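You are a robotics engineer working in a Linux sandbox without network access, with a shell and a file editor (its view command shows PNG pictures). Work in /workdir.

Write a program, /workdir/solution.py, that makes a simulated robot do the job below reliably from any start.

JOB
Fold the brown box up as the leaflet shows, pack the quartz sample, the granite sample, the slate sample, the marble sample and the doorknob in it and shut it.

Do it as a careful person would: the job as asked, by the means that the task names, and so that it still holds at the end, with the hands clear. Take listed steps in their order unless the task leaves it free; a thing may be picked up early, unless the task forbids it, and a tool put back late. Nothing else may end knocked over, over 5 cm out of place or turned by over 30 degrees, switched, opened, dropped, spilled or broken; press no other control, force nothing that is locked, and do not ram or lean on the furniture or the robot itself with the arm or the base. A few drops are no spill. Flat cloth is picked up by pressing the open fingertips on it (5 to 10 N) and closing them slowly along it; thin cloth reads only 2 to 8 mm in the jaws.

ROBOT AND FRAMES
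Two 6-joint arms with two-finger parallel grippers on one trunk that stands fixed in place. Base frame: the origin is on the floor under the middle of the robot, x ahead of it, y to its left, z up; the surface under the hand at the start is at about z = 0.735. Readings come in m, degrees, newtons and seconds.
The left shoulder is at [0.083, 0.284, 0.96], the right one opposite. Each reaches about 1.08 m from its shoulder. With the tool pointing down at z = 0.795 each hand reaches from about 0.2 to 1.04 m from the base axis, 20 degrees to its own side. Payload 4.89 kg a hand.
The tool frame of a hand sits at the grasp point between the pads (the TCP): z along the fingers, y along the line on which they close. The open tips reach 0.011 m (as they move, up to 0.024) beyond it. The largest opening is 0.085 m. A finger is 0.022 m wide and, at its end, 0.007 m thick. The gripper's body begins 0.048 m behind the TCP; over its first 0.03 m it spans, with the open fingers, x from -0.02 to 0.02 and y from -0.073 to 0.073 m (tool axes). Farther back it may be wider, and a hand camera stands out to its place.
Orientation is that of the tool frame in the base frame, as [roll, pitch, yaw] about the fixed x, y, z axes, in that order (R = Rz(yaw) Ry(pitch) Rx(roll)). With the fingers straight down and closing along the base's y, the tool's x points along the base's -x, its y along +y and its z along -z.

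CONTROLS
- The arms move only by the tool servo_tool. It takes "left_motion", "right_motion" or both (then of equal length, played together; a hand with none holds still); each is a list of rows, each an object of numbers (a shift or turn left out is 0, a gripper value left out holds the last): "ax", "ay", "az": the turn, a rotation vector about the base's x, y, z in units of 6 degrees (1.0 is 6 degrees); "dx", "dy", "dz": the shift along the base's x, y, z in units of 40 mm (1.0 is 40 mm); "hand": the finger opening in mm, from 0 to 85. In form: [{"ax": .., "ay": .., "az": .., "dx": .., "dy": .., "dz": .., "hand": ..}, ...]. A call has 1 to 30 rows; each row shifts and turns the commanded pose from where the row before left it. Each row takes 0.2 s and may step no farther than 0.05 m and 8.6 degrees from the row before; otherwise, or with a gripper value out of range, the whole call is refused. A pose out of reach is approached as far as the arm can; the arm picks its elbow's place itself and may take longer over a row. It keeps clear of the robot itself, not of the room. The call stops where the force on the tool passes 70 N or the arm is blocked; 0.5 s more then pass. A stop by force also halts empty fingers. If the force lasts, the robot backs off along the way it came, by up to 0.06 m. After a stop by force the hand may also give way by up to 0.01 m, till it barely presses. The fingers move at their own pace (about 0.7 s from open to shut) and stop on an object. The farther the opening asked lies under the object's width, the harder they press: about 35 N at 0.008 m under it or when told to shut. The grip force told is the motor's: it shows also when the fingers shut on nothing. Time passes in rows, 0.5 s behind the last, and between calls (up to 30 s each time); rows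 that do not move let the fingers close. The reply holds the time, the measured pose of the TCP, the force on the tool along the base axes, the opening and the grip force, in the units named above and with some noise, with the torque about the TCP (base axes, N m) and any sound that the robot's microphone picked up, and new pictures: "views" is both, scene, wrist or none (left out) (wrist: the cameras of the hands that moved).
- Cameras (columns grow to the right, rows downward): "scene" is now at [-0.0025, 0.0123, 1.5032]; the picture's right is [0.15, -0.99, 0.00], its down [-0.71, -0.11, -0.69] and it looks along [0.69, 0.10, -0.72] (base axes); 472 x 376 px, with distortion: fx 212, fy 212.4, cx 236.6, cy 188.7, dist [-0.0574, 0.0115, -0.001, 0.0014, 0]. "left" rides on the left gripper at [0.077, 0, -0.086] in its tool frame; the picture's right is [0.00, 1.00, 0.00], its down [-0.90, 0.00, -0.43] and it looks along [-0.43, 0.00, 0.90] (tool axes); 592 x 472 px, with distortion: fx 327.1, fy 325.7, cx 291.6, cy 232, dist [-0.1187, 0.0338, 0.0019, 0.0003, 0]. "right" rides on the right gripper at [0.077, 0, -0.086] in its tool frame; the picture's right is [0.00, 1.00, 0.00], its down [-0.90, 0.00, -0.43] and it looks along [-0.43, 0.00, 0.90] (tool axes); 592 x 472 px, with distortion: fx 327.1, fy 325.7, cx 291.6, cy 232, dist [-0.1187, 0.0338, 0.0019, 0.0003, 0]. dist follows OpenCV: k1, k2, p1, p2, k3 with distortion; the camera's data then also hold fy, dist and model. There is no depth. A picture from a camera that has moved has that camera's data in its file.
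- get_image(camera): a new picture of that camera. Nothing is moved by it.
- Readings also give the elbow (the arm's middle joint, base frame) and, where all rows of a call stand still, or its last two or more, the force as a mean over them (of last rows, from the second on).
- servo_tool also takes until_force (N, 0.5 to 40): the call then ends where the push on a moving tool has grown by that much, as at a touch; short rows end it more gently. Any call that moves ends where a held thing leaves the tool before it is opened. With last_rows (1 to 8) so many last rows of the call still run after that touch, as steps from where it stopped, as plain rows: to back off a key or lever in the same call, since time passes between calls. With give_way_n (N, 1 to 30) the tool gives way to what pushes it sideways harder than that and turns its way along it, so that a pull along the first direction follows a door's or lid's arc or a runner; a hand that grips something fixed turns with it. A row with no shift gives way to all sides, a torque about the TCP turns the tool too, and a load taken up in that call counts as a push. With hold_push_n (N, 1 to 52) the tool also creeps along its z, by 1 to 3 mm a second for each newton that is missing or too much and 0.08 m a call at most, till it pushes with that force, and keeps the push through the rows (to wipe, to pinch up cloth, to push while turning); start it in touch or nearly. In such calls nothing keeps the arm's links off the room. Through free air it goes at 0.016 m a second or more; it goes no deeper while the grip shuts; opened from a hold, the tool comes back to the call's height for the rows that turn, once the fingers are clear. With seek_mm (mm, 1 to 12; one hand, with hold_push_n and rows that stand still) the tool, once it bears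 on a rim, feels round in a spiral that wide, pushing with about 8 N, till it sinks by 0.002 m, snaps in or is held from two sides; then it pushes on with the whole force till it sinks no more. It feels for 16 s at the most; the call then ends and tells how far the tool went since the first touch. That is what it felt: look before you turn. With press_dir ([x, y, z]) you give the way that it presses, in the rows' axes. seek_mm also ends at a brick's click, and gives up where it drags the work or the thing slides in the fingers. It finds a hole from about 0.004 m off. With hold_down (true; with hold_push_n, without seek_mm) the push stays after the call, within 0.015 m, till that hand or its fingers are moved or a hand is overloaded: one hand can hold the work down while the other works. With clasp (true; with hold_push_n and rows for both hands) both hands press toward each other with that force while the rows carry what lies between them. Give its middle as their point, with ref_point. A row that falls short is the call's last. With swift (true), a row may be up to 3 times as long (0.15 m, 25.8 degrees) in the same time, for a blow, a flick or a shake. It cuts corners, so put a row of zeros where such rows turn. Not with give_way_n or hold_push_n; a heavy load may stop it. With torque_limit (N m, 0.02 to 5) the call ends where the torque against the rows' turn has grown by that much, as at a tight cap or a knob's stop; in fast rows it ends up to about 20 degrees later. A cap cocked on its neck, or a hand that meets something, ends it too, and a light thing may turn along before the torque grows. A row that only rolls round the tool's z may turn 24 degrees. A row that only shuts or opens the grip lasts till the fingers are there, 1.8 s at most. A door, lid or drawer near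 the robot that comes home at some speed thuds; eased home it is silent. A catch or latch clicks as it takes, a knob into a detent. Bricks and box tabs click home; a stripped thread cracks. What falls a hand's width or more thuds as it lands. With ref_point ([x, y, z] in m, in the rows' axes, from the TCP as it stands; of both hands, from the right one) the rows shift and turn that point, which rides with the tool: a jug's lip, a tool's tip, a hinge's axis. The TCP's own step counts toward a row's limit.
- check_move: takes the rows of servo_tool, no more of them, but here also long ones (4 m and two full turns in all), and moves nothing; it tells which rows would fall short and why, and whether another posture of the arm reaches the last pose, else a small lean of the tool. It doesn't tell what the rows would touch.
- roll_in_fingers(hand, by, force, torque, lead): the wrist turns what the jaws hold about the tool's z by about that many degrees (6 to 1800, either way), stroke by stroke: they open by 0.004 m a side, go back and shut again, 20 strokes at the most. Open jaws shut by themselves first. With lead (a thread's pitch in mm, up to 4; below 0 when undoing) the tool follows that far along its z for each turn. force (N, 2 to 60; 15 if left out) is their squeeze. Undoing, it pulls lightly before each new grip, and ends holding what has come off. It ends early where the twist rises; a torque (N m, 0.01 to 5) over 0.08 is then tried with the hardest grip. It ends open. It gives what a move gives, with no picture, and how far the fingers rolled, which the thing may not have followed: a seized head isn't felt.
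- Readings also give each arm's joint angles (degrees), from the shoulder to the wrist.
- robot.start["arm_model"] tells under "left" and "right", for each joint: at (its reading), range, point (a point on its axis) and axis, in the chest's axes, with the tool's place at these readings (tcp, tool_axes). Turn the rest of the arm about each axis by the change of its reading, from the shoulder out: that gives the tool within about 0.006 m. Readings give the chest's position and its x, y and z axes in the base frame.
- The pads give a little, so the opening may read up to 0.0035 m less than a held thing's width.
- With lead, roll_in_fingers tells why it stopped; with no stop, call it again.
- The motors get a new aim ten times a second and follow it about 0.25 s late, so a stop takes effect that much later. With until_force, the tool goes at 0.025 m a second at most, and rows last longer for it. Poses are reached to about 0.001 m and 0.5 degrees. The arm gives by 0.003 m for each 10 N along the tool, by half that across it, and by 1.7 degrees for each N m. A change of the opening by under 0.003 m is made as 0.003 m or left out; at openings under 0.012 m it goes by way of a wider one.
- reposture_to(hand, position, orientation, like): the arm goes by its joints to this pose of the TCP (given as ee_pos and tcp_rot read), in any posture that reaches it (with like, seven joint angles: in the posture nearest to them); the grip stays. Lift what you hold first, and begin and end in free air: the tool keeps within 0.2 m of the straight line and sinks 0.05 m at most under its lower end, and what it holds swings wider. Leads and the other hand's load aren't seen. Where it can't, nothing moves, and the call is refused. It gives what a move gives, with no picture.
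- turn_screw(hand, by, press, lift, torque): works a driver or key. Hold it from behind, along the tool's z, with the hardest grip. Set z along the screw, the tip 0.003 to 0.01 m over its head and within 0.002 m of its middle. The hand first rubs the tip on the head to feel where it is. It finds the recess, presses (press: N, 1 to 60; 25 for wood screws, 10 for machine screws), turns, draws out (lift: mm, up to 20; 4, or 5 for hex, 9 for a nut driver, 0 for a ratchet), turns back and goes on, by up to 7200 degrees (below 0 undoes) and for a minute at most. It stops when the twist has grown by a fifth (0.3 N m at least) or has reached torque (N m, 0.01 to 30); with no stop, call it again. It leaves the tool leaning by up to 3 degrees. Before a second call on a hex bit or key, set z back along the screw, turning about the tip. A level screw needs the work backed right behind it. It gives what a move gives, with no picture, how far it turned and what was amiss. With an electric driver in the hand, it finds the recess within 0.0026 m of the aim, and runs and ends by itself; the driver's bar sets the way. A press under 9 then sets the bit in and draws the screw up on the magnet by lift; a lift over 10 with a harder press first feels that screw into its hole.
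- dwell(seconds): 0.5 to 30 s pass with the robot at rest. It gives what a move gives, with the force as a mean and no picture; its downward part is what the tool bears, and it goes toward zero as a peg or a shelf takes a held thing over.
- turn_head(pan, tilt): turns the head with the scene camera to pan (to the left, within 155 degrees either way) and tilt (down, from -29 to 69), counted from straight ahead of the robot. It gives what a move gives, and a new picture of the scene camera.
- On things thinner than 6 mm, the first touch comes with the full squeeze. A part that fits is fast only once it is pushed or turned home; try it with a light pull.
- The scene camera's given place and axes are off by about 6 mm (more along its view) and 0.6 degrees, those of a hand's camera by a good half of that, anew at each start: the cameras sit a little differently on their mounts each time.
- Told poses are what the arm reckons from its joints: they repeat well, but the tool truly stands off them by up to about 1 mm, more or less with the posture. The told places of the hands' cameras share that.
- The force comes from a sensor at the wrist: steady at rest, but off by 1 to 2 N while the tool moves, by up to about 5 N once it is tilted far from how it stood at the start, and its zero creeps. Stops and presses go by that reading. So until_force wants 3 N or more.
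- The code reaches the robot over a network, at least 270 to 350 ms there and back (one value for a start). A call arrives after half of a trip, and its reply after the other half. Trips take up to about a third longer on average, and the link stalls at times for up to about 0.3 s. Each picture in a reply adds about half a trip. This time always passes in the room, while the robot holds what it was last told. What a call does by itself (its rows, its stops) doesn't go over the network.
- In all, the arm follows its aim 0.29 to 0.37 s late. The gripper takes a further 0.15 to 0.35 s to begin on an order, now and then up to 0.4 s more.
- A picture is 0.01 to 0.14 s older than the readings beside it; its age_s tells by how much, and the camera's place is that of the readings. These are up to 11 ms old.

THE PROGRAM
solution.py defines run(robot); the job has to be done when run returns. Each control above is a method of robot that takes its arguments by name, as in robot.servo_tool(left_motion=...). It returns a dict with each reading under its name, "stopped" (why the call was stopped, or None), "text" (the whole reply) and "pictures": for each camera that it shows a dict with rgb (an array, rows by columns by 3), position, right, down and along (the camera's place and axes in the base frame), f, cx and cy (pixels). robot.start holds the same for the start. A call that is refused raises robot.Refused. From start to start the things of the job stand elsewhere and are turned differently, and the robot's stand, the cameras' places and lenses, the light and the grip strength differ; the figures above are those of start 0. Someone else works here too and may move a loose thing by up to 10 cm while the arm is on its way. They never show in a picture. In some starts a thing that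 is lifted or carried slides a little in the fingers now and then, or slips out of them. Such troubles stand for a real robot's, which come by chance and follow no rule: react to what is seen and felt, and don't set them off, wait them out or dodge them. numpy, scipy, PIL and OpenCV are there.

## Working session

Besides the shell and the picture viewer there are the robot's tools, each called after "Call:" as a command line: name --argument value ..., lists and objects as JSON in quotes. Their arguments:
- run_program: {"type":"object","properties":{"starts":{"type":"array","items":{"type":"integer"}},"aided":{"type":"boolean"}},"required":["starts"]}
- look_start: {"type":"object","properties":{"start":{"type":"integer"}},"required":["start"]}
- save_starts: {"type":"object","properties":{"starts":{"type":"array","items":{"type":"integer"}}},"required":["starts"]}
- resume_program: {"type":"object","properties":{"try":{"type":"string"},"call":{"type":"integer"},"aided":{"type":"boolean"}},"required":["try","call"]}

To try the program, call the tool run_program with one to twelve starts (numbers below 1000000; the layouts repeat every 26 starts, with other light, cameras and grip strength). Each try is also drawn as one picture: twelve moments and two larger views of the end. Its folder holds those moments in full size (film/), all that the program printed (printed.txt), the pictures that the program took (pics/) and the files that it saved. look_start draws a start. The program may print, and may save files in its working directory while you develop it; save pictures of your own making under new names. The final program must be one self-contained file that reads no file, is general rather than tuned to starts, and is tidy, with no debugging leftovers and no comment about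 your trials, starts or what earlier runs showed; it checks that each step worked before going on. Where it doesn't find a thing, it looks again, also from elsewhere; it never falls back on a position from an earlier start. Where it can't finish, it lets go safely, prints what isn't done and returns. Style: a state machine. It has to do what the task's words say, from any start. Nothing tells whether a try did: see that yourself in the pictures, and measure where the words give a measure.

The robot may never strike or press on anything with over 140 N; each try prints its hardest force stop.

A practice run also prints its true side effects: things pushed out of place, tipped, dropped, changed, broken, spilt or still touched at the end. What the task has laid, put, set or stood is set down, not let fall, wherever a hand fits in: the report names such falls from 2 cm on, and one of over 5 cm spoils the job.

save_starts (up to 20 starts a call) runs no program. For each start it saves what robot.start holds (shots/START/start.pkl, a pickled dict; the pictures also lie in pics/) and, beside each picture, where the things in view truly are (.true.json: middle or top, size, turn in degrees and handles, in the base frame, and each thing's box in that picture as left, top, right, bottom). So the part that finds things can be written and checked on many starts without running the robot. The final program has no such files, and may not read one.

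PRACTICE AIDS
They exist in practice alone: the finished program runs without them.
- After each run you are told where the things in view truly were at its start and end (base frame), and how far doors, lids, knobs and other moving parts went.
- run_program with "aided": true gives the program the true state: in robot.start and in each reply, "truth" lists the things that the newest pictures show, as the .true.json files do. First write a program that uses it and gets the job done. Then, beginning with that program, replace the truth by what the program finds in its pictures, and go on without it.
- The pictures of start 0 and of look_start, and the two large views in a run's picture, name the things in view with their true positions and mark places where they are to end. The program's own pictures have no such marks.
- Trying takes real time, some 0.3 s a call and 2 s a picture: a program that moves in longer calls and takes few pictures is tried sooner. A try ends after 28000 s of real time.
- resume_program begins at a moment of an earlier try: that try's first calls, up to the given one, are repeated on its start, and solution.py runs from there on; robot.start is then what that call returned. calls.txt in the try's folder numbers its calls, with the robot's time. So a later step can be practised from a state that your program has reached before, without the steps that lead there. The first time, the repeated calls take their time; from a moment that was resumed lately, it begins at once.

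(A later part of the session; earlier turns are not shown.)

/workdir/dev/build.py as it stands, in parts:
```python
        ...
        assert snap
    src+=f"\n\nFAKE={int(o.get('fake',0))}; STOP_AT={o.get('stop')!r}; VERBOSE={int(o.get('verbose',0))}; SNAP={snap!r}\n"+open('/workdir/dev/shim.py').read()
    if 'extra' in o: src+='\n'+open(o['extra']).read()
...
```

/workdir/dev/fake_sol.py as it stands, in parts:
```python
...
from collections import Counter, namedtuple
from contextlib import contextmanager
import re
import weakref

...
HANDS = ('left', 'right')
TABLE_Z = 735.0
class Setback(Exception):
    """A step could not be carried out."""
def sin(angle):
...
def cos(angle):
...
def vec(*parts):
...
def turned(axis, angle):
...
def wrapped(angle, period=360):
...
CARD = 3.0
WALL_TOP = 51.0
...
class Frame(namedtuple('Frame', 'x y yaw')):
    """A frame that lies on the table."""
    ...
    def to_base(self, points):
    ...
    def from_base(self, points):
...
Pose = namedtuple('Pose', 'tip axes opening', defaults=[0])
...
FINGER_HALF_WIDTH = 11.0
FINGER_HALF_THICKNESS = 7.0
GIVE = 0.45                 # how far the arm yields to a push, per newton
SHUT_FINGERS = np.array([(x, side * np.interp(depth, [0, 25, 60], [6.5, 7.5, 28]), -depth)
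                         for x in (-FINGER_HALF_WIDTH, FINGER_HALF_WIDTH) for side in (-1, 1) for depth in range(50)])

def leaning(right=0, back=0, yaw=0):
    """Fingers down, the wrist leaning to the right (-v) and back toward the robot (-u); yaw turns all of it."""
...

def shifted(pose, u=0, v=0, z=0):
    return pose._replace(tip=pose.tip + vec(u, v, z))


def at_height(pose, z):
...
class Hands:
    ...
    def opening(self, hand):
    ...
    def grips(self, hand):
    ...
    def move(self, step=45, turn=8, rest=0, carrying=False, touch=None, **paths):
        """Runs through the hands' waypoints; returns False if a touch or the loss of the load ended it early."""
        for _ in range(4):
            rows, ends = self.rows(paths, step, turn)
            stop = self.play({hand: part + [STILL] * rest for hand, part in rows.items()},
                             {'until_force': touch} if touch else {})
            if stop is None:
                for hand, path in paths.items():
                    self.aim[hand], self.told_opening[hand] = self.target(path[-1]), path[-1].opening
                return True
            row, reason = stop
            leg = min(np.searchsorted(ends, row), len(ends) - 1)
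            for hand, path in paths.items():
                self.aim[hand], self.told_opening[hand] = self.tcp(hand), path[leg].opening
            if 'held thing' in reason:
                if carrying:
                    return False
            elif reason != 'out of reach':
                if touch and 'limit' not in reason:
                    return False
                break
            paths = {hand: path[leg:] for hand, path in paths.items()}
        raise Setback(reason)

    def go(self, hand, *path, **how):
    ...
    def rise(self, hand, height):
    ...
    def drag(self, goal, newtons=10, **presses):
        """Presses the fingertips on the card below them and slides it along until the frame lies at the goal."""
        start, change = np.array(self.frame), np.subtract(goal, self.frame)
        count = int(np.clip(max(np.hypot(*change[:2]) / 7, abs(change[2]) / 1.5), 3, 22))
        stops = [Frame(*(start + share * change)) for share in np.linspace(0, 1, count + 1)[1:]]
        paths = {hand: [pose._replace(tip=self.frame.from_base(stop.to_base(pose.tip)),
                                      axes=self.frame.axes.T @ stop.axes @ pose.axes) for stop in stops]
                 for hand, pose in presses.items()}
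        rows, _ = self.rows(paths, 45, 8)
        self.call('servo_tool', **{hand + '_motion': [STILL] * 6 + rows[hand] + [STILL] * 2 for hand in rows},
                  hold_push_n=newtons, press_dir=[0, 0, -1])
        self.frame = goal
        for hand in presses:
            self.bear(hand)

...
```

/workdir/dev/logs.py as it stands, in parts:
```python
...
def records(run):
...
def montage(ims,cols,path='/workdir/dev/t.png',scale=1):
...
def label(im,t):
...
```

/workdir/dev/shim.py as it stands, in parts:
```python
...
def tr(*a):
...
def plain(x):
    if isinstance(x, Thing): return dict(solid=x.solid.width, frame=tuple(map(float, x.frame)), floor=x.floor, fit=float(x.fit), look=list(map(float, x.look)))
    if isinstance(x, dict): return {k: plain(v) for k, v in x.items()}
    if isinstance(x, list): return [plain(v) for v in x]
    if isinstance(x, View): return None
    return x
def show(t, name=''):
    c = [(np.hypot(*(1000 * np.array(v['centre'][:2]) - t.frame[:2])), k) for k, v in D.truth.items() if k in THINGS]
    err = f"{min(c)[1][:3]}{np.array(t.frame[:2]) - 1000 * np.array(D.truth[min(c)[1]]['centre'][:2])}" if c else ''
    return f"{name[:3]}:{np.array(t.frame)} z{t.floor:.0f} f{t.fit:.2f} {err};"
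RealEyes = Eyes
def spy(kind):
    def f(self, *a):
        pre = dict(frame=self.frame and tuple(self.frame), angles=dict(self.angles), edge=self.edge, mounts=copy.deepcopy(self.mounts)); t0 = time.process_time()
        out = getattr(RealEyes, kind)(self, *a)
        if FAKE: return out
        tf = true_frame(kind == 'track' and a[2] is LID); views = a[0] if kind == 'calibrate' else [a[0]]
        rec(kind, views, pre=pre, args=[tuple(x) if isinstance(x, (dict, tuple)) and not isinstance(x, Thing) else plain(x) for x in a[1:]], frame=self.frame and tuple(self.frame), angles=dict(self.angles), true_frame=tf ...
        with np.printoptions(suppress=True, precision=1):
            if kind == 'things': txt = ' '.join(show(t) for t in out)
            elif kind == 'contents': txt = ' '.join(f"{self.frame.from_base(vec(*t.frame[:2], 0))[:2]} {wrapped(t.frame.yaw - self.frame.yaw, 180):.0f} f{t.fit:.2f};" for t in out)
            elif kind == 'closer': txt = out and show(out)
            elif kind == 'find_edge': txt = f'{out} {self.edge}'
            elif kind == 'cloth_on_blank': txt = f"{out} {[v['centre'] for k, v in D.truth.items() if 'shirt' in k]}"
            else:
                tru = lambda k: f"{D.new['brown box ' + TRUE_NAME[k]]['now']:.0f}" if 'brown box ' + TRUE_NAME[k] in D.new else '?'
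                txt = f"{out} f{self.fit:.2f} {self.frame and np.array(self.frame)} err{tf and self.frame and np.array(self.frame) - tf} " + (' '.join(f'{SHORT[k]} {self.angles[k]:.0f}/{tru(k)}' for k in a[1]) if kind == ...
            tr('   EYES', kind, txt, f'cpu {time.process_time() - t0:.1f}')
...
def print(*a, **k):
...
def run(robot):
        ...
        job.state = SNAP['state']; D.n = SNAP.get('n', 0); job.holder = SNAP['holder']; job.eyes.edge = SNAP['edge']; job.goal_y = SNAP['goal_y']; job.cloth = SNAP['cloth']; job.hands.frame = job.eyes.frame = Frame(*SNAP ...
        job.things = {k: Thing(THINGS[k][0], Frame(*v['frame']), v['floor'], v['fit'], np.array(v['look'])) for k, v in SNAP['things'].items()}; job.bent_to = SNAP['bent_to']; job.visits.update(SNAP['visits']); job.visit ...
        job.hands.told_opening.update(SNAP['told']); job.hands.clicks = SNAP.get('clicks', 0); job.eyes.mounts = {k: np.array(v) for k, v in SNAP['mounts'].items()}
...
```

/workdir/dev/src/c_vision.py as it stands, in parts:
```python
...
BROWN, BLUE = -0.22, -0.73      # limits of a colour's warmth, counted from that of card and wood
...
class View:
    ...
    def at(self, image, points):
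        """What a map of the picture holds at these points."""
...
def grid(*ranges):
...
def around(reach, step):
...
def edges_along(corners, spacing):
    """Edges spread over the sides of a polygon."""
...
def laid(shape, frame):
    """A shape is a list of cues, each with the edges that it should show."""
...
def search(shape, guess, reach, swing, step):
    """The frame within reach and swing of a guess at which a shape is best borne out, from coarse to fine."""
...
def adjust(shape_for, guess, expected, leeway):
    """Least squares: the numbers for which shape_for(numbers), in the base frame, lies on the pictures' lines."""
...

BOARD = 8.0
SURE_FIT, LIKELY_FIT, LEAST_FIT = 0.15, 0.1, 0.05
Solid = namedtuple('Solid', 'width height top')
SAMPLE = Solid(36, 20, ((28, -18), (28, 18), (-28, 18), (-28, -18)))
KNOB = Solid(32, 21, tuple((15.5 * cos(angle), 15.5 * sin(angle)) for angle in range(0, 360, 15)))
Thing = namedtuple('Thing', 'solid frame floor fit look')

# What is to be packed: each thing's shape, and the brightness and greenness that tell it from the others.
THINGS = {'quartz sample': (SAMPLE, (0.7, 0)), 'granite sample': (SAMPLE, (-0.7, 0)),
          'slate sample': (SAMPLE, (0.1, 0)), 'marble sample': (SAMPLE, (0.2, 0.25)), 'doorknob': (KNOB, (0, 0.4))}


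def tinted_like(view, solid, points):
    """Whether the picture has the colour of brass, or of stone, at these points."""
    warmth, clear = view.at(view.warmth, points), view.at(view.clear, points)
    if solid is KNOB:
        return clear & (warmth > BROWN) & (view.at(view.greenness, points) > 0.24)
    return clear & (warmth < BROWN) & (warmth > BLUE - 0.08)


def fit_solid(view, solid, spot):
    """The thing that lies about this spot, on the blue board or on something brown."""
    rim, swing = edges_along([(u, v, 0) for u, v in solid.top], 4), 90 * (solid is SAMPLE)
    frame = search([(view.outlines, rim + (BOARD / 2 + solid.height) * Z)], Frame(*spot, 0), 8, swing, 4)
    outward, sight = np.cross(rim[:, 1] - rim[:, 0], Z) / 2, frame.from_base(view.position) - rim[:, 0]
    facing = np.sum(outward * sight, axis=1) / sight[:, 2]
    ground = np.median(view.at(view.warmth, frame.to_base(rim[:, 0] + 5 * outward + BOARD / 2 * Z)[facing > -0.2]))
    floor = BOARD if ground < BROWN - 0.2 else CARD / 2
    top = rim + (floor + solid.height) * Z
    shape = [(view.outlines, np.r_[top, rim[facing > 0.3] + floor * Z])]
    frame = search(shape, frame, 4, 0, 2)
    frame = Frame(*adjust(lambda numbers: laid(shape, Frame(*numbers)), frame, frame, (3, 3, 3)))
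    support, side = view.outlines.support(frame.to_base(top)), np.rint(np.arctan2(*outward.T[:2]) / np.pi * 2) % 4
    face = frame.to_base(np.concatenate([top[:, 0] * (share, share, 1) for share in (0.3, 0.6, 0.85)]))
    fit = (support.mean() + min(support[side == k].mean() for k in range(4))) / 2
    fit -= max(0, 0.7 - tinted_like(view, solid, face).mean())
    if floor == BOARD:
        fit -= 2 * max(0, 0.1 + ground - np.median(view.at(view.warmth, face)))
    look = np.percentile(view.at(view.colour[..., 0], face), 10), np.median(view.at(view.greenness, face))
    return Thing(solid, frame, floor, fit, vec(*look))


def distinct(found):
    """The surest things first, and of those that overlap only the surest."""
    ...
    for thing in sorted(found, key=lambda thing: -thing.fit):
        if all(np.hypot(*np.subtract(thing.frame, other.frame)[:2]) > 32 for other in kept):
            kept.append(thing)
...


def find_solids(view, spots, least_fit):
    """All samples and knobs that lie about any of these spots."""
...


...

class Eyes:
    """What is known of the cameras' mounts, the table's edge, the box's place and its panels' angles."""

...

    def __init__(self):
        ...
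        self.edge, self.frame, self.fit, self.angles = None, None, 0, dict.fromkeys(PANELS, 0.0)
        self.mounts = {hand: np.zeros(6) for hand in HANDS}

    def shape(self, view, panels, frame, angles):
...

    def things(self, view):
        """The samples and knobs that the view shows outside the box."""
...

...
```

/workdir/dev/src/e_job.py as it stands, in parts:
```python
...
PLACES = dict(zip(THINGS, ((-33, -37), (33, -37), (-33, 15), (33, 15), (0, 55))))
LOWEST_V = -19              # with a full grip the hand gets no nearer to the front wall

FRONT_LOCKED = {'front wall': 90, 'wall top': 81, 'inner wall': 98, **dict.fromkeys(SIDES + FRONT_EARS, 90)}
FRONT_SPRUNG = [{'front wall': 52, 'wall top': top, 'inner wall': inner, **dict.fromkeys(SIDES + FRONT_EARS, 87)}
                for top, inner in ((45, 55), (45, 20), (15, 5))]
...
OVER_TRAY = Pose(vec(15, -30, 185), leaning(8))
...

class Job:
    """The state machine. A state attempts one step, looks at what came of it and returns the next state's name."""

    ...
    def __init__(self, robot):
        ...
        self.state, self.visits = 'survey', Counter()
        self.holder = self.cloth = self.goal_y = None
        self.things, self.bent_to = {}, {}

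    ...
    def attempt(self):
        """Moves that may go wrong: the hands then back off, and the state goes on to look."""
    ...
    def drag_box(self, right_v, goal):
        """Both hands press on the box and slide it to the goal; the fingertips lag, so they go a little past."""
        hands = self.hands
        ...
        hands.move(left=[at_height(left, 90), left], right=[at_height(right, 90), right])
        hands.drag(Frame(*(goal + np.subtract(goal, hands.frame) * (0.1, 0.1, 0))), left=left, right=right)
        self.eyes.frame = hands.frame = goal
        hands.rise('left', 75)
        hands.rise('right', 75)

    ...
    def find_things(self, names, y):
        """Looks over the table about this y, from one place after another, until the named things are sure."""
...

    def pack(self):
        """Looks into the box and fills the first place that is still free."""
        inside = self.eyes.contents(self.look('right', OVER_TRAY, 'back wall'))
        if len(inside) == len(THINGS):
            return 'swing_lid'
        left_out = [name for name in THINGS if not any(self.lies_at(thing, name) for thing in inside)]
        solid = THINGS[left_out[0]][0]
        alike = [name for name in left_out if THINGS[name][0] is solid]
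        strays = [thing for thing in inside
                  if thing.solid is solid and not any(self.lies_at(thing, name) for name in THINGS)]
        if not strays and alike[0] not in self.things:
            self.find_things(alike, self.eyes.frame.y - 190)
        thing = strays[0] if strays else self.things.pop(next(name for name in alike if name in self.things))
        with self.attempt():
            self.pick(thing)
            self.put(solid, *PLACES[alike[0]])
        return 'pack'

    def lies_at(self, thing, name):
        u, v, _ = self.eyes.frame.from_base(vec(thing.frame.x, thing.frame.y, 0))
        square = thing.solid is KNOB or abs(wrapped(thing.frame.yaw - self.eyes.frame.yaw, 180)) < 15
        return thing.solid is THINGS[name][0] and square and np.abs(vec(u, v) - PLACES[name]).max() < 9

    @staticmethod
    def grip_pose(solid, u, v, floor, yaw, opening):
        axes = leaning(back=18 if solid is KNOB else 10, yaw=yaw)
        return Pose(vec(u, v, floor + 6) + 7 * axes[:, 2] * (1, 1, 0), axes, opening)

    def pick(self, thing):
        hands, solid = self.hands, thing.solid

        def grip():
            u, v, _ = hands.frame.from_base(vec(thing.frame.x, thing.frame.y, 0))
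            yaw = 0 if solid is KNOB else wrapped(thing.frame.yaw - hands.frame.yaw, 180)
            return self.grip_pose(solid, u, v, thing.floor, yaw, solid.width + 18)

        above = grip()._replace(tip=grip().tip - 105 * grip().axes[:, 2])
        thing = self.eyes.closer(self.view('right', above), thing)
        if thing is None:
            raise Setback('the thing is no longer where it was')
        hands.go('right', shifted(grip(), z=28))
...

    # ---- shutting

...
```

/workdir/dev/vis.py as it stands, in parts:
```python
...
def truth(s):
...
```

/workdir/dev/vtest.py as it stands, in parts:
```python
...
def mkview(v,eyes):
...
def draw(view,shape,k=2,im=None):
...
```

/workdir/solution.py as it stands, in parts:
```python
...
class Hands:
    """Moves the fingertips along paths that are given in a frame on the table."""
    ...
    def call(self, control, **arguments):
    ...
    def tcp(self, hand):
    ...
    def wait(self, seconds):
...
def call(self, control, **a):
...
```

```bash
cd /workdir && rm -rf dev/src_041 && cp -r dev/src dev/src_041 && python3 - <<'P'
import re
def sub(path, old, new, count=1):
    s=open(path).read(); assert s.count(old)>=1, (path, old[:60]); open(path,'w').write(s.replace(old,new,count))
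A,B,C,D,E=[f'dev/src/{n}.py' for n in ('a_base','b_hands','c_vision','d_moves','e_job')]
sub(A,'from contextlib import contextmanager\n','from contextlib import contextmanager\nfrom itertools import product\n')
# ---- drag lag
sub(B,"GIVE = 0.45                 # how far the arm yields to a push, per newton\n",
"GIVE = 0.45                 # how far the arm yields to a push, per newton\nDRAG_LAG = 4.5              # how far a dragging hand moves before the card follows\n")
sub(B,"3, 22))","3, 21))")
sub(B,"""                 for hand, pose in presses.items()}
        rows, _ = self.rows(paths, 45, 8)
""","""                 for hand, pose in presses.items()}
        for hand, path in paths.items():
            travel = path[-1].tip - presses[hand].tip
            path.append(shifted(path[-1], *travel * (0.07 + DRAG_LAG / (np.linalg.norm(travel) + 0.5))))
        rows, _ = self.rows(paths, 45, 8)
""")
sub(E,'''        """Both hands press on the box and slide it to the goal; the fingertips lag, so they go a little past."""''','''        """Both hands press on the box and slide it to the goal."""''')
sub(E,"""        hands.drag(Frame(*(goal + np.subtract(goal, hands.frame) * (0.1, 0.1, 0))), left=left, right=right)
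        self.eyes.frame = hands.frame = goal
""","""        hands.drag(goal, left=left, right=right)
        self.eyes.frame = goal
""")
sub(B,'''def shifted(pose, u=0''','''def finger_hull(pose):
    """Points in and on both fingers, which thicken toward the gripper's body."""
    depths = np.arange(0, 62, 3)
    points = [(x, side * (pose.opening / 2 + share * thickness), -depth)
              for depth, thickness in zip(depths, np.interp(depths, (8, 12, 34, 41), (6.5, 11.5, 11.5, 31)))
              for x, side, share in product((-FINGER_HALF_WIDTH, 0, FINGER_HALF_WIDTH), (-1, 1), (0, 0.33, 0.67, 1))]
    return pose.tip + points @ pose.axes.T


def shifted(pose, u=0''')
# ---- vision of things
s=open(C).read()
a=s.index("BOARD = 8.0"); b=s.index("def distinct(found)")
s=s[:a]+'''BOARD = 8.0
SURE_FIT, LIKELY_FIT, LEAST_FIT = 0.15, 0.1, 0.05
Solid = namedtuple('Solid', 'kind length width middle top foot')
Thing = namedtuple('Thing', 'solid frame floor fit look')


def block(kind, size, pitch=0, roll=0, lift=0):
    """A block that rests on its lowest corner: the height of its middle and the corners of its top and foot."""
    turn, half = turned(Y, pitch) @ turned(X, roll), np.divide(size, 2)
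    middle = lift + np.abs(turn[2]) @ half
    return Solid(kind, *size[:2], middle,
                 *[half * [(1, -1, z), (1, 1, z), (-1, 1, z), (-1, -1, z)] @ turn.T + middle * Z for z in (1, -1)])


def upright_knob(lift=0):
    rim = np.array([(15.5 * cos(angle), 15.5 * sin(angle), lift) for angle in range(0, 360, 15)])
    return Solid('knob', 32, 32, lift + 10, rim + 21 * Z, rim)


FLAT, ON_EDGE = (56, 36, 20), (56, 20, 36)
UPRIGHT = (block('sample', FLAT), upright_knob())
TUMBLED = (*[block('sample', FLAT, pitch=pitch) for pitch in (12, 24, 36)],
           *[block('sample', FLAT, roll=roll) for roll in (15, 35)],
           *[block('sample', FLAT, lift=lift) for lift in (20, 49)],
           *[block('sample', ON_EDGE, roll=roll) for roll in (0, 25)], upright_knob(lift=20))

# What is to be packed: each thing's kind, and the brightness and greenness that tell it from the others.
THINGS = {'quartz sample': ('sample', (0.7, 0)), 'granite sample': ('sample', (-0.7, 0)),
          'slate sample': ('sample', (0.1, 0)), 'marble sample': ('sample', (0.2, 0.25)), 'doorknob': ('knob', (0, 0.4))}


def tinted_like(view, solid, points):
    """Whether the picture has the colour of brass, or of stone, at these points."""
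    warmth, clear = view.at(view.warmth, points), view.at(view.clear, points)
    if solid.kind == 'knob':
        return clear & (warmth > BROWN) & (view.at(view.greenness, points) > 0.24)
    return clear & (warmth < BROWN) & (warmth > BLUE - 0.08)


def fit_solid(view, solid, spot):
    """The thing that lies about this spot, on the blue board or on something brown."""
    top, foot = edges_along(solid.top, 4), edges_along(solid.foot, 4)
    swing = 0 if solid.length == solid.width else 180 if np.ptp(solid.top[:, 2]) > 1 else 90
    frame = search([(view.outlines, top + BOARD / 2 * Z)], Frame(*spot, 0), 8, swing, 4)
    outward, sight = np.cross(top[:, 1] - top[:, 0], Z) / 2, frame.from_base(view.position) - foot[:, 0]
    facing = np.sum(outward * sight, axis=1) / sight[:, 2]
    ground = np.median(view.at(view.warmth, frame.to_base(foot[:, 0] + 5 * outward + BOARD / 2 * Z)[facing > -0.2]))
    floor = BOARD if ground < BROWN - 0.2 else CARD / 2
    top, foot = top + floor * Z, foot + floor * Z
    shape = [(view.outlines, np.r_[top, foot[facing > 0.3]])]
    frame = search(shape, frame, 4, 0, 2)
    frame = Frame(*adjust(lambda numbers: laid(shape, Frame(*numbers)), frame, frame, (3, 3, 3)))
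    support, side = view.outlines.support(frame.to_base(top)), np.rint(np.arctan2(*outward.T[:2]) / np.pi * 2) % 4
    middle = top.mean(axis=(0, 1))
    face = frame.to_base(np.concatenate([middle + share * (top[:, 0] - middle) for share in (0.3, 0.6, 0.85)]))
    fit = (support.mean() + min(support[side == k].mean() for k in range(4))) / 2
    fit -= max(0, 0.7 - tinted_like(view, solid, face).mean())
    if floor == BOARD:
        fit -= 2 * max(0, 0.1 + ground - np.median(view.at(view.warmth, face)))
    look = np.percentile(view.at(view.colour[..., 0], face), 10), np.median(view.at(view.greenness, face))
    return Thing(solid, frame, floor, fit, vec(*look))


def apart(thing, spot):
    return np.hypot(*np.subtract(thing.frame[:2], spot[:2]))


'''+s[b:]
open(C,'w').write(s)
sub(C,"if all(np.hypot(*np.subtract(thing.frame, other.frame)[:2]) > 32 for other in kept):","if all(apart(thing, other.frame) > 32 for other in kept):")
s=open(C).read()
a=s.index("def find_solids("); b=s.index("class Eyes:")
s=s[:a]+'''def fit_solids(view, solids, spots):
    """Fits each solid at each spot that has its colour."""
    for solid in solids:
        tops = np.c_[spots, np.full(len(spots), TABLE_Z + solid.top[:, 2].mean() + BOARD / 2)]
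        tinted = tinted_like(view, solid, tops[:, None] + grid((-6, 0, 6), (-6, 0, 6), (0,))).mean(axis=1)
        yield from (fit_solid(view, solid, spot) for spot in spots[tinted > 0.8])


def named(found, names):
    """Gives the surest of the things found the names that suit their kinds and looks best."""
    things = {}
    for kind in ('sample', 'knob'):
        alike = [name for name in names if THINGS[name][0] == kind]
        best = [thing for thing in found if thing.solid.kind == kind][:len(alike)]
        costs = [[np.sum(((thing.look - THINGS[name][1]) * (1, 3)) ** 2) for name in alike] for thing in best]
        pairs = optimize.linear_sum_assignment(np.reshape(costs, (len(best), len(alike))))
        things.update({alike[column]: best[row] for row, column in zip(*pairs)})
    return things


'''+s[b:]
a=s.index("    def things(self, view):")
s=s[:a]+'''    def solids(self, view, spots, least_fit):
        """All samples and knobs that lie about any of these spots. Once one has fallen, they may lie anyhow."""
        found = list(fit_solids(view, UPRIGHT, spots))
        if self.tumbled:
            plain = [thing for thing in found if thing.fit > 0.25]
            unexplained = [all(apart(thing, spot) > 30 for thing in plain) for spot in spots]
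            found += [thing._replace(fit=thing.fit - 0.04) for thing in fit_solids(view, TUMBLED, spots[unexplained])]
        return distinct(thing for thing in found if thing.fit > least_fit)

    def things(self, view):
        """The samples and knobs that the view shows outside the box."""
        spots = grid(self.edge + np.arange(6, 350, 12), view.position[1] + around(250, 12))
        outside = np.abs(self.frame.from_base(np.c_[spots, np.zeros(len(spots))])[:, :2]).max(axis=1) > 72
        return self.solids(view, spots[outside], LIKELY_FIT)

    def contents(self, view):
        return self.solids(view, self.frame.to_base(grid(around(60, 12), around(60, 12), (0,)))[:, :2], SURE_FIT)

    def closer(self, view, thing):
        """The thing as a close view shows it, or None if it is no longer there."""
        found = self.solids(view, thing.frame[:2] + grid(around(20, 10), around(20, 10)), LEAST_FIT)
        return next((near for near in found if near.solid.kind == thing.solid.kind and apart(near, thing.frame) < 25),
                    None)
'''
open(C,'w').write(s)
sub(C,"        self.mounts = {hand: np.zeros(6) for hand in HANDS}\n","        self.mounts, self.tumbled = {hand: np.zeros(6) for hand in HANDS}, False\n")
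# ---- packing
s=open(E).read()
a=s.index("    def pack(self):"); b=s.index("    # ---- shutting")
s=s[:a]+'''    def pack(self):
        """Looks into the box and fills the first free place. What has fallen is picked up and set down anew."""
        inside = self.eyes.contents(self.look('right', OVER_TRAY, 'back wall'))
        if len(inside) == len(THINGS) and not self.fallen:
            return 'swing_lid'
        filled = [name for name in THINGS if name != self.fallen and any(self.lies_at(thing, name) for thing in inside)]
        name, self.fallen = self.fallen or next(name for name in THINGS if name not in filled), None
        alike = [other for other in THINGS if THINGS[other][0] == THINGS[name][0] and other not in filled]
        strays = [thing for thing in inside
                  if thing.solid.kind == THINGS[name][0] and not any(self.lies_at(thing, other) for other in filled)]
        just_seen = bool(strays) or name not in self.things
        if not strays and just_seen:
            self.find_things(alike, self.eyes.frame.y - 190)
        thing = strays[0] if strays else self.things.pop(name if name in self.things else next(iter(self.things)))
        with self.attempt():
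            others = [other for other in inside + list(self.things.values()) if apart(other, thing.frame) > 20]
            if not self.put(self.pick(thing, others, just_seen), *PLACES[name]):
                self.fallen, self.eyes.tumbled = name, True
        return 'pack'

    def spot_of(self, thing):
        """A thing's u, v and yaw."""
        frame = self.eyes.frame
        return *frame.from_base(vec(*thing.frame[:2], 0))[:2], wrapped(thing.frame.yaw - frame.yaw, 180)

    def lies_at(self, thing, name):
        u, v, yaw = self.spot_of(thing)
        square = thing.solid.kind == 'knob' or abs(yaw) < 15
        low = thing.floor + thing.solid.top[:, 2].max() < WALL_TOP - 10
        return thing.solid.kind == THINGS[name][0] and square and low and np.abs(vec(u, v) - PLACES[name]).max() < 9

    def grips_for(self, thing):
        """Ways to grip a thing, the best first: across it or along it, deep or shallow, wide or tight."""
        solid, (u, v, yaw) = thing.solid, self.spot_of(thing)
        deep, yaw = thing.floor + solid.middle - 4, 0 if solid.length == solid.width else yaw
        for turn, off, z, room in product((0, 90), (0, 7, -7), (deep, max(deep, SHALLOW)), (18, 8)):
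            axes, width = gripping(solid.kind, wrapped(yaw + turn, 180)), solid.length if turn else solid.width
            tip = vec(u, v, z) + (7 * axes[:, 2] + off * axes[:, 0]) * (1, 1, 0)
            yield Grip(solid, Pose(tip, axes, width + room), width, z - thing.floor - solid.foot[:, 2].min())

    def has_room(self, pose, others):
        """Whether the fingers are clear of the box's walls and of the other things."""
        hull = finger_hull(pose)
        blocked = (hull[:, 2] < WALL_TOP + 1) & (np.abs(np.abs(hull[:, :2]).max(axis=1) - 78) < 5)
        for other in others:
            within = other.frame.from_base(self.eyes.frame.to_base(hull - other.floor * Z))
            blocked |= np.all(np.abs(within) < np.abs(other.solid.top).max(axis=0), axis=1)
        return not blocked.any()

    def pick(self, thing, others, just_seen):
        """Looks at a thing closely and grips it; returns the grip."""
        hands, pose = self.hands, next(self.grips_for(thing)).pose
        view = self.view('right', pose._replace(tip=pose.tip - 105 * pose.axes[:, 2]))
        thing = self.eyes.closer(view, thing) or just_seen and thing
        if not thing:
            raise Setback('the thing is no longer where it was')
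        grip = next((grip for grip in self.grips_for(thing) if self.has_room(grip.pose, others)), None)
        if grip is None:
            raise Setback('there is no room for the fingers')
        hands.go('right', at_height(grip.pose, 80), shifted(grip.pose, z=28))
        if not hands.go('right', grip.pose, touch=6) and hands.pose('right').tip[2] > grip.pose.tip[2] + 5:
            raise Setback('the fingers came down on something')
        if hands.grip('right', grip.width - 10) < grip.width - 4:
            hands.grip('right', grip.pose.opening)
            raise Setback('the thing is not in the grip')
        self.free_spot = self.free_spot or thing
        return grip

    def set_down(self, pose, lowest, opening):
        """Lowers the held thing until it touches, and opens."""
        self.hands.go('right', at_height(pose, lowest), step=3, touch=4)
        self.hands.go('right', self.hands.pose('right')._replace(opening=opening), rest=4)

    def put(self, grip, u, v):
        """Carries the held thing to its place; returns whether it got there.

        A sample that is gripped by its ends does not fit in. It is set down on the board, to be gripped anew.
        """
        hands, start, high = self.hands, self.hands.pose('right'), WALL_TOP + 9 + grip.hang
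        by_its_ends = grip.width > grip.solid.width
        if by_its_ends:
            goal = start._replace(tip=vec(*self.spot_of(self.free_spot)[:2], BOARD + grip.hang))
        else:
            axes = gripping(grip.solid.kind, 90 * (grip.solid.kind == 'knob'))
            goal = start._replace(tip=vec(u, max(v, LOWEST_V), CARD + grip.hang) + 7 * axes[:, 2] * (1, 1, 0), axes=axes)
        path = [at_height(start, high)]
        if start.tip[1] < -135 and not by_its_ends:
            path = [at_height(start, high - 24)] + [goal._replace(tip=vec(15, over, high)) for over in (-135, -45)]
        hands.go('right', *path, at_height(goal, high), shifted(goal, z=25), step=25, carrying=True)
        if hands.opening('right') < grip.width - 5:
            print('The thing has slipped out of the fingers.')
            hands.grip('right', grip.width + 8)
            return False
        self.set_down(goal, goal.tip[2] - 6, grip.width + 8)
        if v < LOWEST_V and not by_its_ends:
            hands.go('right', at_height(hands.pose('right'), SHALLOW), rest=1)
            hands.grip('right', grip.width - 10)
            lifted = shifted(hands.pose('right'), z=3)
            moved = shifted(lifted, v=v - LOWEST_V)
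            hands.go('right', lifted, moved, step=6)
            self.set_down(moved, SHALLOW - 5, grip.width + 6)
        hands.go('right', at_height(hands.pose('right'), 85), step=20)
        return not by_its_ends

'''+s[b:]
open(E,'w').write(s)
sub(E,"LOWEST_V = -19              # with a full grip the hand gets no nearer to the front wall\n",
"""LOWEST_V = -19              # with a full grip the hand gets no nearer to the front wall
SHALLOW = 17                # with the fingertips this high the gripper's body clears the walls
Grip = namedtuple('Grip', 'solid pose width hang')
""")
sub(E,"self.holder = self.cloth = self.goal_y = None","self.holder = self.cloth = self.goal_y = self.fallen = self.free_spot = None")
sub(E,'''class Job:
''','''def gripping(kind, yaw):
    """Tool axes for gripping a thing. The knob lies farthest away, so for it the wrist leans more."""
    return leaning(back=18 if kind == 'knob' else 10, yaw=yaw)


class Job:
''')
# ---- shim
S='dev/shim.py'
sub(S,"return dict(solid=x.solid.width, frame","return dict(solid=[i for i, s in enumerate(UPRIGHT + TUMBLED) if s is x.solid][0], frame")
sub(S,'''z{t.floor:.0f} f{t.fit:.2f} {err};"''','''s{plain(t)['solid']} z{t.floor:.0f} f{t.fit:.2f} {err};"''')
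sub(S,'''{wrapped(t.frame.yaw - self.frame.yaw, 180):.0f} f{t.fit:.2f};"''','''{wrapped(t.frame.yaw - self.frame.yaw, 180):.0f} s{plain(t)['solid']} f{t.fit:.2f};"''')
sub(S,"Thing(THINGS[k][0], Frame","Thing(UPRIGHT[k == 'doorknob'], Frame")
sub(S,"edge=self.edge, mounts=copy","edge=self.edge, tumbled=self.tumbled, mounts=copy")
P
cat > dev/x3.py <<'P'
# drops things on purpose at given spots (u, v, tip z), to practise the recovery
DROPS = {'quartz sample': [(15, -88, 66), (15, -68, 66)], 'granite sample': [(5, -74, 66)], 'slate sample': [(-20, -30, 66)], 'marble sample': [(20, -82, 66), (10, 10, 66)], 'doorknob': [(30, -135, 66), (15, -80, 66), (0, 20, 66)]}
_put = Job.put
def put(self, grip, u, v):
    name = next(k for k in PLACES if PLACES[k] == (u, v)); hands = self.hands
    if not DROPS[name] or grip.width > grip.solid.width: return _put(self, grip, u, v)
    spot = vec(*DROPS[name].pop(0)); start = hands.pose('right'); axes = gripping(grip.solid.kind, 90 * (grip.solid.kind == 'knob'))
    spot[2] = 60 + grip.hang
    hands.go('right', at_height(start, spot[2]), start._replace(tip=spot, axes=axes), step=25, carrying=True)
    hands.grip('right', grip.width + 20)
    self.view('right', OVER_TRAY)
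    t = D.truth[name]; tr('DROP', name, spot, hands.frame.from_base(1000 * np.array(t['centre'])).round(), t['yaw'], t['tilt'], t['foot_top_z'])
    return False
Job.put = put
Job.MOST_VISITS['pack'] = 26
P
cat dev/fake.py | head -60
```

```text
"""kinematic stand-in: runs the dev build with nominal outcomes, checks reach of every row"""
import sys,json,pickle,subprocess,numpy as np
sys.path.insert(0,'/workdir/dev'); import kin,vis
from scipy.spatial.transform import Rotation as Rot
if 'NB' not in __import__('os').environ: subprocess.run('python3 /workdir/dev/build.py fake=1 out=/workdir/dev/fake_sol.py',shell=True)
import fake_sol as S
class Refused(Exception): pass
class Fake:
    Refused=Refused
    def __init__(s,k):
        s.st=pickle.load(open(f'/workdir/shots/{k}/start.pkl','rb')); s.T=vis.truth(k); s.t=0; s.bad={}; s.calls=0; s.pics=0; s.margin={}
        s.p={h:np.array(s.st[h+'_ee_pos']) for h in S.HANDS}; s.R={h:Rot.from_euler('xyz',s.st[h+'_tcp_rot'],degrees=True).as_matrix() for h in S.HANDS}
        s.w={h:85. for h in S.HANDS}; s.q={h:np.array(s.st[h+'_joint angles'])[kin.IDX] for h in S.HANDS}; s.f={h:np.zeros(3) for h in S.HANDS}
        s.start=s.rep(); s.start['truth']=list(s.T.values())
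    def rep(s):
        r=dict(stopped=None,text='heard: click, click',clock=s.t,pictures={'left':None,'right':None})
        for h in S.HANDS:
            w=s.w[h]
            if S.D.state=='roll_front' and w==0: w=9.2
            if S.D.state=='pack' and w in (26,22): w+=10
            r.update({h+'_ee_pos':s.p[h].tolist(),h+'_tcp_rot':Rot.from_matrix(s.R[h]).as_euler('xyz',degrees=True).tolist(),h+'_opening':w/1000,h+'_gripper_force':0,h+'_ft_force':s.f[h].tolist()})
        return r
    def servo_tool(s,**k):
        s.calls+=1
        for h in S.HANDS:
            rows=k.get(h+'_motion')
            if not rows: continue
            assert len(rows)<=30
            s.f[h]=np.array([0,0,35.]) if k.get('hold_down') else np.zeros(3)
            for i,r in enumerate(rows):
                d=np.array([r.get(a,0) for a in ('dx','dy','dz')])*.04; a=np.array([r.get(a,0) for a in ('ax','ay','az')])*6
                assert np.linalg.norm(d)<=.05 and np.linalg.norm(a)<=8.6
                s.p[h]=s.p[h]+d; s.R[h]=Rot.from_rotvec(a,degrees=True).as_matrix()@s.R[h]; s.w[h]=r.get('hand',s.w[h])
                if (i%3==2 or i==len(rows)-1) and (d.any() or a.any()) or i==len(rows)-1:
                    q,e=kin.ik(h,s.p[h],s.R[h],s.q[h]); s.q[h]=q; key=(S.D.state,h[0])
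                    if e>1: s.bad[key]=max(s.bad.get(key,0),round(e))
                    elif q[2]<14: s.margin[key]=min(s.margin.get(key,99),round(q[2]))
                    if q[2]<10: s.q[h]=np.r_[q[:2],15,q[3:]]
        s.t+=len(k.get('left_motion') or k['right_motion'])*.2+.85
        return s.rep()
    def dwell(s,seconds): s.t+=seconds+.35; return s.rep()
    def get_image(s,camera): s.t+=.5; s.pics+=1; return s.rep()
NOM={'fold_far_side':{'far side':89},'fold_near_side':{'near side':93,'near front ear':-30,'far front ear':-30},'fold_front_ears':{'near side':82,'far side':84},
 'square_sides':{'near side':90,'far side':90},'shift_box':{'near back ear':-28,'far back ear':-28},'fold_flap':{'flap':68},'free_lid':{'back wall':31}}
ED=json.load(open('/workdir/dev/edges.json'))
def one(k):
    r=Fake(k); E=S.RealEyes; S.D.truth={}
    c,yaw=vis.boxpose({n:t for n,t in r.T.items() if 'centre' in t})
    def fb(self,v):
        self.frame=S.Frame(c[0]*1000,c[1]*1000,np.degrees(yaw)) if S.D.state=='survey' else S.D.job.hands.frame; return True
    def track(self,v,names,panels,cases,least): self.angles.update(cases[0]); self.angles.update(NOM.get(S.D.state,{})); return True
    def fe(self,v): self.edge=ED[k][2]; return True
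    def th(n): return S.Thing(S.THINGS[n][0],S.Frame(*(np.array(r.T[n]['centre'][:2])*1000),r.T[n]['yaw']+90*(r.T[n]['size'][0]<r.T[n]['size'][1])),8,1,np.array(S.THINGS[n][1]))
    E.find_blank=fb; E.track=track; E.calibrate=lambda s,v,f:True; E.find_edge=fe; E.closer=lambda s,v,t:t
    E.things=lambda s,v:[th(n) for n in S.THINGS]
    E.cloth_on_blank=lambda s,v: np.array([130,200.]) if k in (5,6,10,17,22,24) and not S.D.job.visits['free_blank'] else None
    E.contents=lambda s,v:[S.Thing(S.THINGS[n][0],S.Frame(*s.frame.to_base(S.vec(*S.PLACES[n],0))[:2],0),1.5,1,0) for n in list(S.THINGS)[:S.D.job.visits['pack']-1]]
    op=S.peel; S.peel=lambda *a,**k:op(*a,**k) or True
    S.run(r); S.peel=op
    print(k,'edge',ED[k][2],'y',round(S.D.job.goal_y),'calls',r.calls,'pics',r.pics,'BAD',r.bad,'tight',r.margin,flush=True)
```

```bash
cd /workdir && cat > dev/ed.py <<'P'
A,B,C,D,E=[f'/workdir/dev/src/{n}.py' for n in ('a_base','b_hands','c_vision','d_moves','e_job')]
def sub(path, old, new, count=1):
    s=open(path).read(); assert s.count(old)>=1, (path, old[:60]); open(path,'w').write(s.replace(old,new,count))
def between(path, a, b, new):
    s=open(path).read(); i=s.index(a); j=s.index(b,i) if b else len(s); open(path,'w').write(s[:i]+new+s[j:])
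P
python3 - <<'P'
import sys; sys.path.insert(0,'dev')
from ed import *
sub(B,"""                if carrying:
                    return False""","""                if carrying and not all(map(self.grips, paths)):
                    return False""")
sub(E,"""        if len(inside) == len(THINGS) and not self.fallen:
            return 'swing_lid'
        filled = [name for name in THINGS if name != self.fallen and any(self.lies_at(thing, name) for thing in inside)]
""","""        filled = [name for name in THINGS if name != self.fallen and any(self.lies_at(thing, name) for thing in inside)]
        all_in = sorted(thing.solid.kind for thing in inside) == sorted(kind for kind, _ in THINGS.values())
        if len(filled) == len(THINGS) or all_in and not self.fallen:
            return 'swing_lid'
""")
sub(E,"""        if hands.grip('right', grip.width - 10) < grip.width - 4:
""","""        width = round(hands.grip('right', SQUEEZE))
        if not hands.grips('right'):
""")
sub(E,"""        self.free_spot = self.free_spot or thing
        return grip
""","""        self.free_spot = self.free_spot or thing
        return grip._replace(width=max(width, thing.solid.width))
""")
sub(E,"by_its_ends = grip.width > grip.solid.width","by_its_ends = grip.width > FLAT[0] - 8")
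sub(E,"        if hands.opening('right') < grip.width - 5:\n","        if not hands.grips('right'):\n")
sub(E,"""            hands.grip('right', grip.width + 8)
            return False""","""            hands.rise('right', 85)
            return False""")
sub(E,"            hands.grip('right', grip.width - 10)\n","            hands.grip('right', SQUEEZE)\n")
sub(E,"Grip = namedtuple","SQUEEZE = 12                # an opening well under the width of any thing\nGrip = namedtuple")
F='dev/fake.py'
sub(F,"if S.D.state=='pack' and w in (26,22): w+=10","g=S.D.state=='pack' and w==12\n            if g: w=36")
sub(F,"h+'_gripper_force':0","h+'_gripper_force':35*g")
sub(F,"S.Thing(S.THINGS[n][0],S.Frame(*(np","S.Thing(S.UPRIGHT[n=='doorknob'],S.Frame(*(np")
sub(F,"[S.Thing(S.THINGS[n][0],S.Frame(*s.frame","[S.Thing(S.UPRIGHT[n=='doorknob'],S.Frame(*s.frame")
sub('dev/x3.py',"grip.width > grip.solid.width","grip.width > 48")
P
python3 dev/fake.py 8 21 14; cat dev/ttest.py | head -40; cat dev/vtest.py
```

```text
The box is folded, packed and shut.
END t542 n270  {}
8 edge 600.0 y 82 calls 228 pics 38 BAD {} tight {}
The box is folded, packed and shut.
END t541 n540  {}
21 edge 700.0 y 69 calls 228 pics 38 BAD {} tight {}
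The box is folded, packed and shut.
END t542 n810  {}
14 edge 700.0 y 73 calls 228 pics 38 BAD {} tight {}
import sys; sys.path.insert(0,'/workdir/dev')
from vtest import *
import pickle,os
ED=json.load(open('/workdir/dev/edges.json'))
def cases(args):
    for a in args:
        if a.isdigit():
            e=S.Eyes(); yield a,shot(int(a),'right'),vis.truth(int(a)),e,ED[int(a)][2],'things'
        else:
            seen=0
            for r in records(a):
                if r['kind'] in('things','closer','contents'):
                    seen+=r['kind']=='things'
                    if seen>7 and r['kind']=='things': continue
                    e=S.Eyes(); e.mounts=r['pre'].get('mounts',e.mounts); e.frame=S.Frame(*r['pre']['frame']) if r['pre']['frame'] else None
                    yield f"{a}:{r['n']}",r['views'][0],{**r['all_truth'],**r['truth']},e,ED[int(a.split('start')[1])%26][2],r['kind']
def found(case):
    tag,v,T,e,edge,kind=case; w=mkview(v,e); out=[]
    spots=S.grid(np.arange(edge-40,edge+350,12.),w.position[1]+S.around(260,12))
    for solid in (S.SAMPLE,S.KNOB):
        names=[n for n in S.THINGS if S.THINGS[n][0] is solid]
        for f in S.find_solids(w,solid,spots):
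            d=[(np.hypot(*(np.array(T[n]['centre'][:2])*1000-f.frame[:2])),n) for n in names if n in T]
            out.append((min(d)[1][:3] if d and min(d)[0]<19 else f'FALSE{solid.width}',f,min(d)[0] if d else 0))
    return w,out
if __name__=='__main__':
    S.LEAST_FIT=0.0
    for c in cases(sys.argv[1:]):
        w,out=found(c); print(c[0],c[5],' | '.join(f'{n} {f.fit:.2f}' for n,f,d in out),flush=True)
"""offline vision checks"""
import sys,time,json,glob; sys.path.insert(0,'/workdir/dev')
import numpy as np,cv2,types,vis
from logs import *
S=types.ModuleType('S'); exec(compile(''.join(open(f).read() for f in sorted(glob.glob('/workdir/dev/src/*.py'))),'src','exec'),S.__dict__)
np.set_printoptions(precision=1,suppress=True,linewidth=200)
def mkview(v,eyes):
    w=S.View(v['hand'],dict(v['picture'],rgb=v['picture']['rgb'].astype(np.float32)),1000*v['reply'][v['hand']+'_opening'],eyes.mounts[v['hand']]); w.rgb=v['picture']['rgb']; return w
def shot(s,hand='left'):
    cam=vis.load(f'/workdir/shots/{s}/pics/000_{hand}.png'); return dict(hand=hand,picture=cam,reply={hand+'_opening':.085})
def draw(view,shape,k=2,im=None):
    if im is None:
        im=cv2.resize(view.rgb,None,fx=k,fy=k,interpolation=cv2.INTER_CUBIC); im=(255*(im/255.)**.75).astype(np.uint8)
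    for cue,edges in shape:
        for p,s in zip(cue.lines(edges)[0],cue.support(edges)):
            c=(0,90,255) if s==0 else ((255,255,0) if s>0 else (255,0,255)) if cue is view.dashes else (0,255,0) if s>0 else (255,0,0)
            if np.abs(p).max()<2000: cv2.circle(im,(int(((p[0]+.5)*k-.5)*16),int(((p[1]+.5)*k-.5)*16)),14,c,-1,cv2.LINE_AA,4)
    return im
def drawbox(view,eyes,panels=None,k=2):
    return draw(view,S.laid(eyes.shape(view,panels or S.PANELS,eyes.frame,eyes.angles),eyes.frame),k=k)
```

```bash
cd /workdir && cat > dev/t2.py <<'P'
"""t2.py RUN [n ...] : replay things/closer/contents records with tumbled solids allowed"""
import sys; sys.path.insert(0,'/workdir/dev')
from vtest import *
ALL=S.UPRIGHT+S.TUMBLED
run=sys.argv[1]; ns=[int(a) for a in sys.argv[2:] if a.isdigit()]; ims=[]
for r in records(run):
    if r['kind'] not in ('things','closer','contents') or (ns and r['n'] not in ns): continue
    e=S.Eyes(); p=r['pre']; e.mounts=p['mounts']; e.frame=S.Frame(*p['frame']); e.edge=p['edge']; e.tumbled='plain' not in sys.argv
    w=mkview(r['views'][0],e); T={**r['all_truth'],**r['truth']}; t0=time.process_time()
    if r['kind']=='closer':
        a=r['args'][0]; k=a['solid']; k={36:0,32:1}.get(k,k); out=e.closer(w,S.Thing(ALL[k],S.Frame(*a['frame']),8,1,0)); out=[out] if out else []
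    else: out=getattr(e,r['kind'])(w)
    txt=[]
    for t in out:
        d,n=min((np.hypot(*(np.array(T[n]['centre'][:2])*1000-t.frame[:2])),n) for n in S.THINGS if n in T)
        txt.append(f"{n[:3] if d<19 else 'FALSE'} s{[i for i,s in enumerate(ALL) if s is t.solid][0]} f{t.fit:.2f} d{d:.0f} dz{735+t.floor+t.solid.middle-1000*T[n]['centre'][2]:.0f} t{T[n]['tilt']}")
    print(r['n'],r['kind'],' | '.join(txt),f'cpu{time.process_time()-t0:.1f}',flush=True)
    if 'draw' in sys.argv: ims.append(label(draw(w,[(w.outlines,t.frame.to_base(S.edges_along(t.solid.top,4)+t.floor*S.Z)) for t in out],k=1 if len(ns)>4 else 1.4 if len(ns)>1 else 2),f"{r['kind']} {r['n']}"))
if ims: montage(ims,2 if len(ims)<5 else 3)
P
sed -i 's/cv2.circle(im,(int(((p\[0\]+.5)\*k-.5)\*16),int(((p\[1\]+.5)\*k-.5)\*16)),14/cv2.circle(im,(int(((p[0]+.5)*k-.5)*16),int(((p[1]+.5)*k-.5)*16)),14/' dev/vtest.py
python3 dev/t2.py 041_start8 201 215 218 221 224 227 231 234 262; python3 dev/t2.py 041_start13 | tail -22
```

```text
201 closer qua s0 f0.31 d1 dz0 t0 cpu0.5
215 things doo s1 f0.30 d3 dz-1 t0 | qua s0 f0.29 d1 dz-12 t34 | mar s0 f0.28 d2 dz0 t0 | sla s0 f0.25 d2 dz0 t0 | FALSE s6 f0.10 d81 dz8 t0 cpu16.3
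218 things qua s7 f0.33 d2 dz8 t34 | doo s1 f0.28 d3 dz-1 t0 | sla s0 f0.26 d3 dz0 t0 | mar s5 f0.24 d5 dz4 t0 | gra s2 f0.15 d1 dz6 t0 | FALSE s6 f0.13 d100 dz1 t0 cpu21.7
221 things doo s1 f0.32 d2 dz-1 t0 | mar s0 f0.30 d2 dz0 t0 | sla s0 f0.25 d1 dz0 t0 cpu23.6
224 things doo s1 f0.29 d3 dz-1 t0 | sla s0 f0.26 d2 dz0 t0 | mar s5 f0.20 d4 dz4 t0 | qua s7 f0.18 d5 dz8 t34 | gra s2 f0.14 d2 dz6 t0 cpu22.0
227 things doo s1 f0.31 d3 dz-1 t0 | mar s0 f0.29 d3 dz0 t0 | sla s0 f0.25 d2 dz0 t0 | qua s2 f0.18 d5 dz-7 t34 | FALSE s8 f0.12 d36 dz42 t0 cpu35.4
231 things qua s3 f0.33 d3 dz-2 t34 | doo s1 f0.28 d4 dz-1 t0 | mar s0 f0.26 d3 dz0 t0 | sla s0 f0.23 d3 dz0 t0 | FALSE s8 f0.12 d39 dz49 t0 cpu26.6
234 closer qua s4 f0.25 d2 dz2 t34 cpu4.8
262 closer qua s4 f0.25 d2 dz2 t34 cpu4.7
4 things qua s0 f0.33 d7 dz0 t0 | doo s1 f0.33 d8 dz-1 t0 | sla s0 f0.30 d7 dz0 t0 | mar s5 f0.27 d10 dz4 t0 | gra s0 f0.22 d7 dz0 t0 cpu20.7
113 things qua s0 f0.35 d1 dz0 t0 | doo s1 f0.32 d1 dz-1 t0 | mar s0 f0.30 d1 dz0 t0 | sla s0 f0.27 d1 dz0 t0 | gra s0 f0.21 d1 dz0 t0 cpu17.1
203 contents  cpu0.0
205 closer qua s0 f0.33 d1 dz0 t0 cpu0.5
219 contents qua s0 f0.38 d1 dz-2 t0 cpu0.2
221 closer gra s0 f0.20 d0 dz0 t0 cpu3.3
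230 contents qua s0 f0.38 d1 dz-2 t0 cpu0.2
232 things doo s1 f0.32 d2 dz-1 t0 | mar s0 f0.28 d0 dz0 t0 | sla s0 f0.26 d1 dz0 t0 | gra s0 f0.21 d1 dz-6 t0 | FALSE s6 f0.11 d86 dz1 t0 cpu14.1
234 closer gra s0 f0.25 d3 dz-6 t0 cpu2.9
249 contents qua s0 f0.39 d1 dz-2 t0 | gra s0 f0.31 d0 dz-2 t0 cpu0.5
251 closer sla s0 f0.26 d1 dz0 t0 cpu0.4
261 contents qua s0 f0.41 d1 dz-2 t0 | sla s0 f0.32 d1 dz-2 t0 | gra s0 f0.30 d0 dz-2 t0 cpu0.7
263 closer mar s0 f0.25 d1 dz0 t0 cpu3.4
273 contents qua s0 f0.41 d1 dz-2 t0 | mar s0 f0.38 d0 dz-2 t0 | sla s0 f0.33 d1 dz-2 t0 | gra s0 f0.33 d0 dz-2 t0 cpu1.2
275 things doo s1 f0.32 d1 dz-1 t0 cpu8.7
277 closer doo s1 f0.33 d1 dz-1 t0 cpu0.1
287 contents qua s0 f0.41 d1 dz-2 t0 | mar s0 f0.38 d0 dz-2 t0 | sla s0 f0.34 d1 dz-2 t0 | doo s1 f0.34 d1 dz-2 t0 | gra s0 f0.33 d1 dz-2 t0 cpu1.3
```

```bash
cd /workdir && cat > dev/x3.py <<'P'
# drops things on purpose somewhere along the carry, to practise the recovery
import random
_go = Hands.go
class X3: left = 3; rng = None; n = 0
def go(self, hand, *path, **how):
    if not how.get('carrying') or X3.left == 0: return _go(self, hand, *path, **how)
    X3.rng = X3.rng or random.Random(int(self.frame.x * 100))
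    X3.n += 1
    if X3.rng.random() > 0.45 + 0.1 * X3.n: return _go(self, hand, *path, **how)
    X3.left -= 1; X3.n = 0
    rows, ends = self.rows({hand: path}, how['step'], 8); rows = rows[hand]
    k = X3.rng.randint(2, max(3, ends[-2] - 2)); rows = [dict(r) for r in rows[:k + 2]]; rows[k]['hand'] = self.opening(hand) + 12
    self.call('servo_tool', right_motion=rows); self.aim[hand] = self.tcp(hand); self.told_opening[hand] = round(rows[k]['hand'])
    self.wait(1); tr('DROP at', self.pose(hand).tip.round())
    return False
Hands.go = go
_pack = Job.pack
def pack(self):
    out = _pack(self)
    for k in THINGS:
        t = D.truth.get(k)
        if t and t['tilt'] > 3: tr('   TILT', k, self.hands.frame.from_base(1000 * np.array(t['centre'])).round(), t['yaw'], t['tilt'], t['foot_top_z'])
    return out
Job.pack = pack
Job.MOST_VISITS['pack'] = 15
P
python3 dev/build.py extra=dev/x3.py && python3 -c "import ast;ast.parse(open('solution.py').read())"
```

```text
(no output)
```

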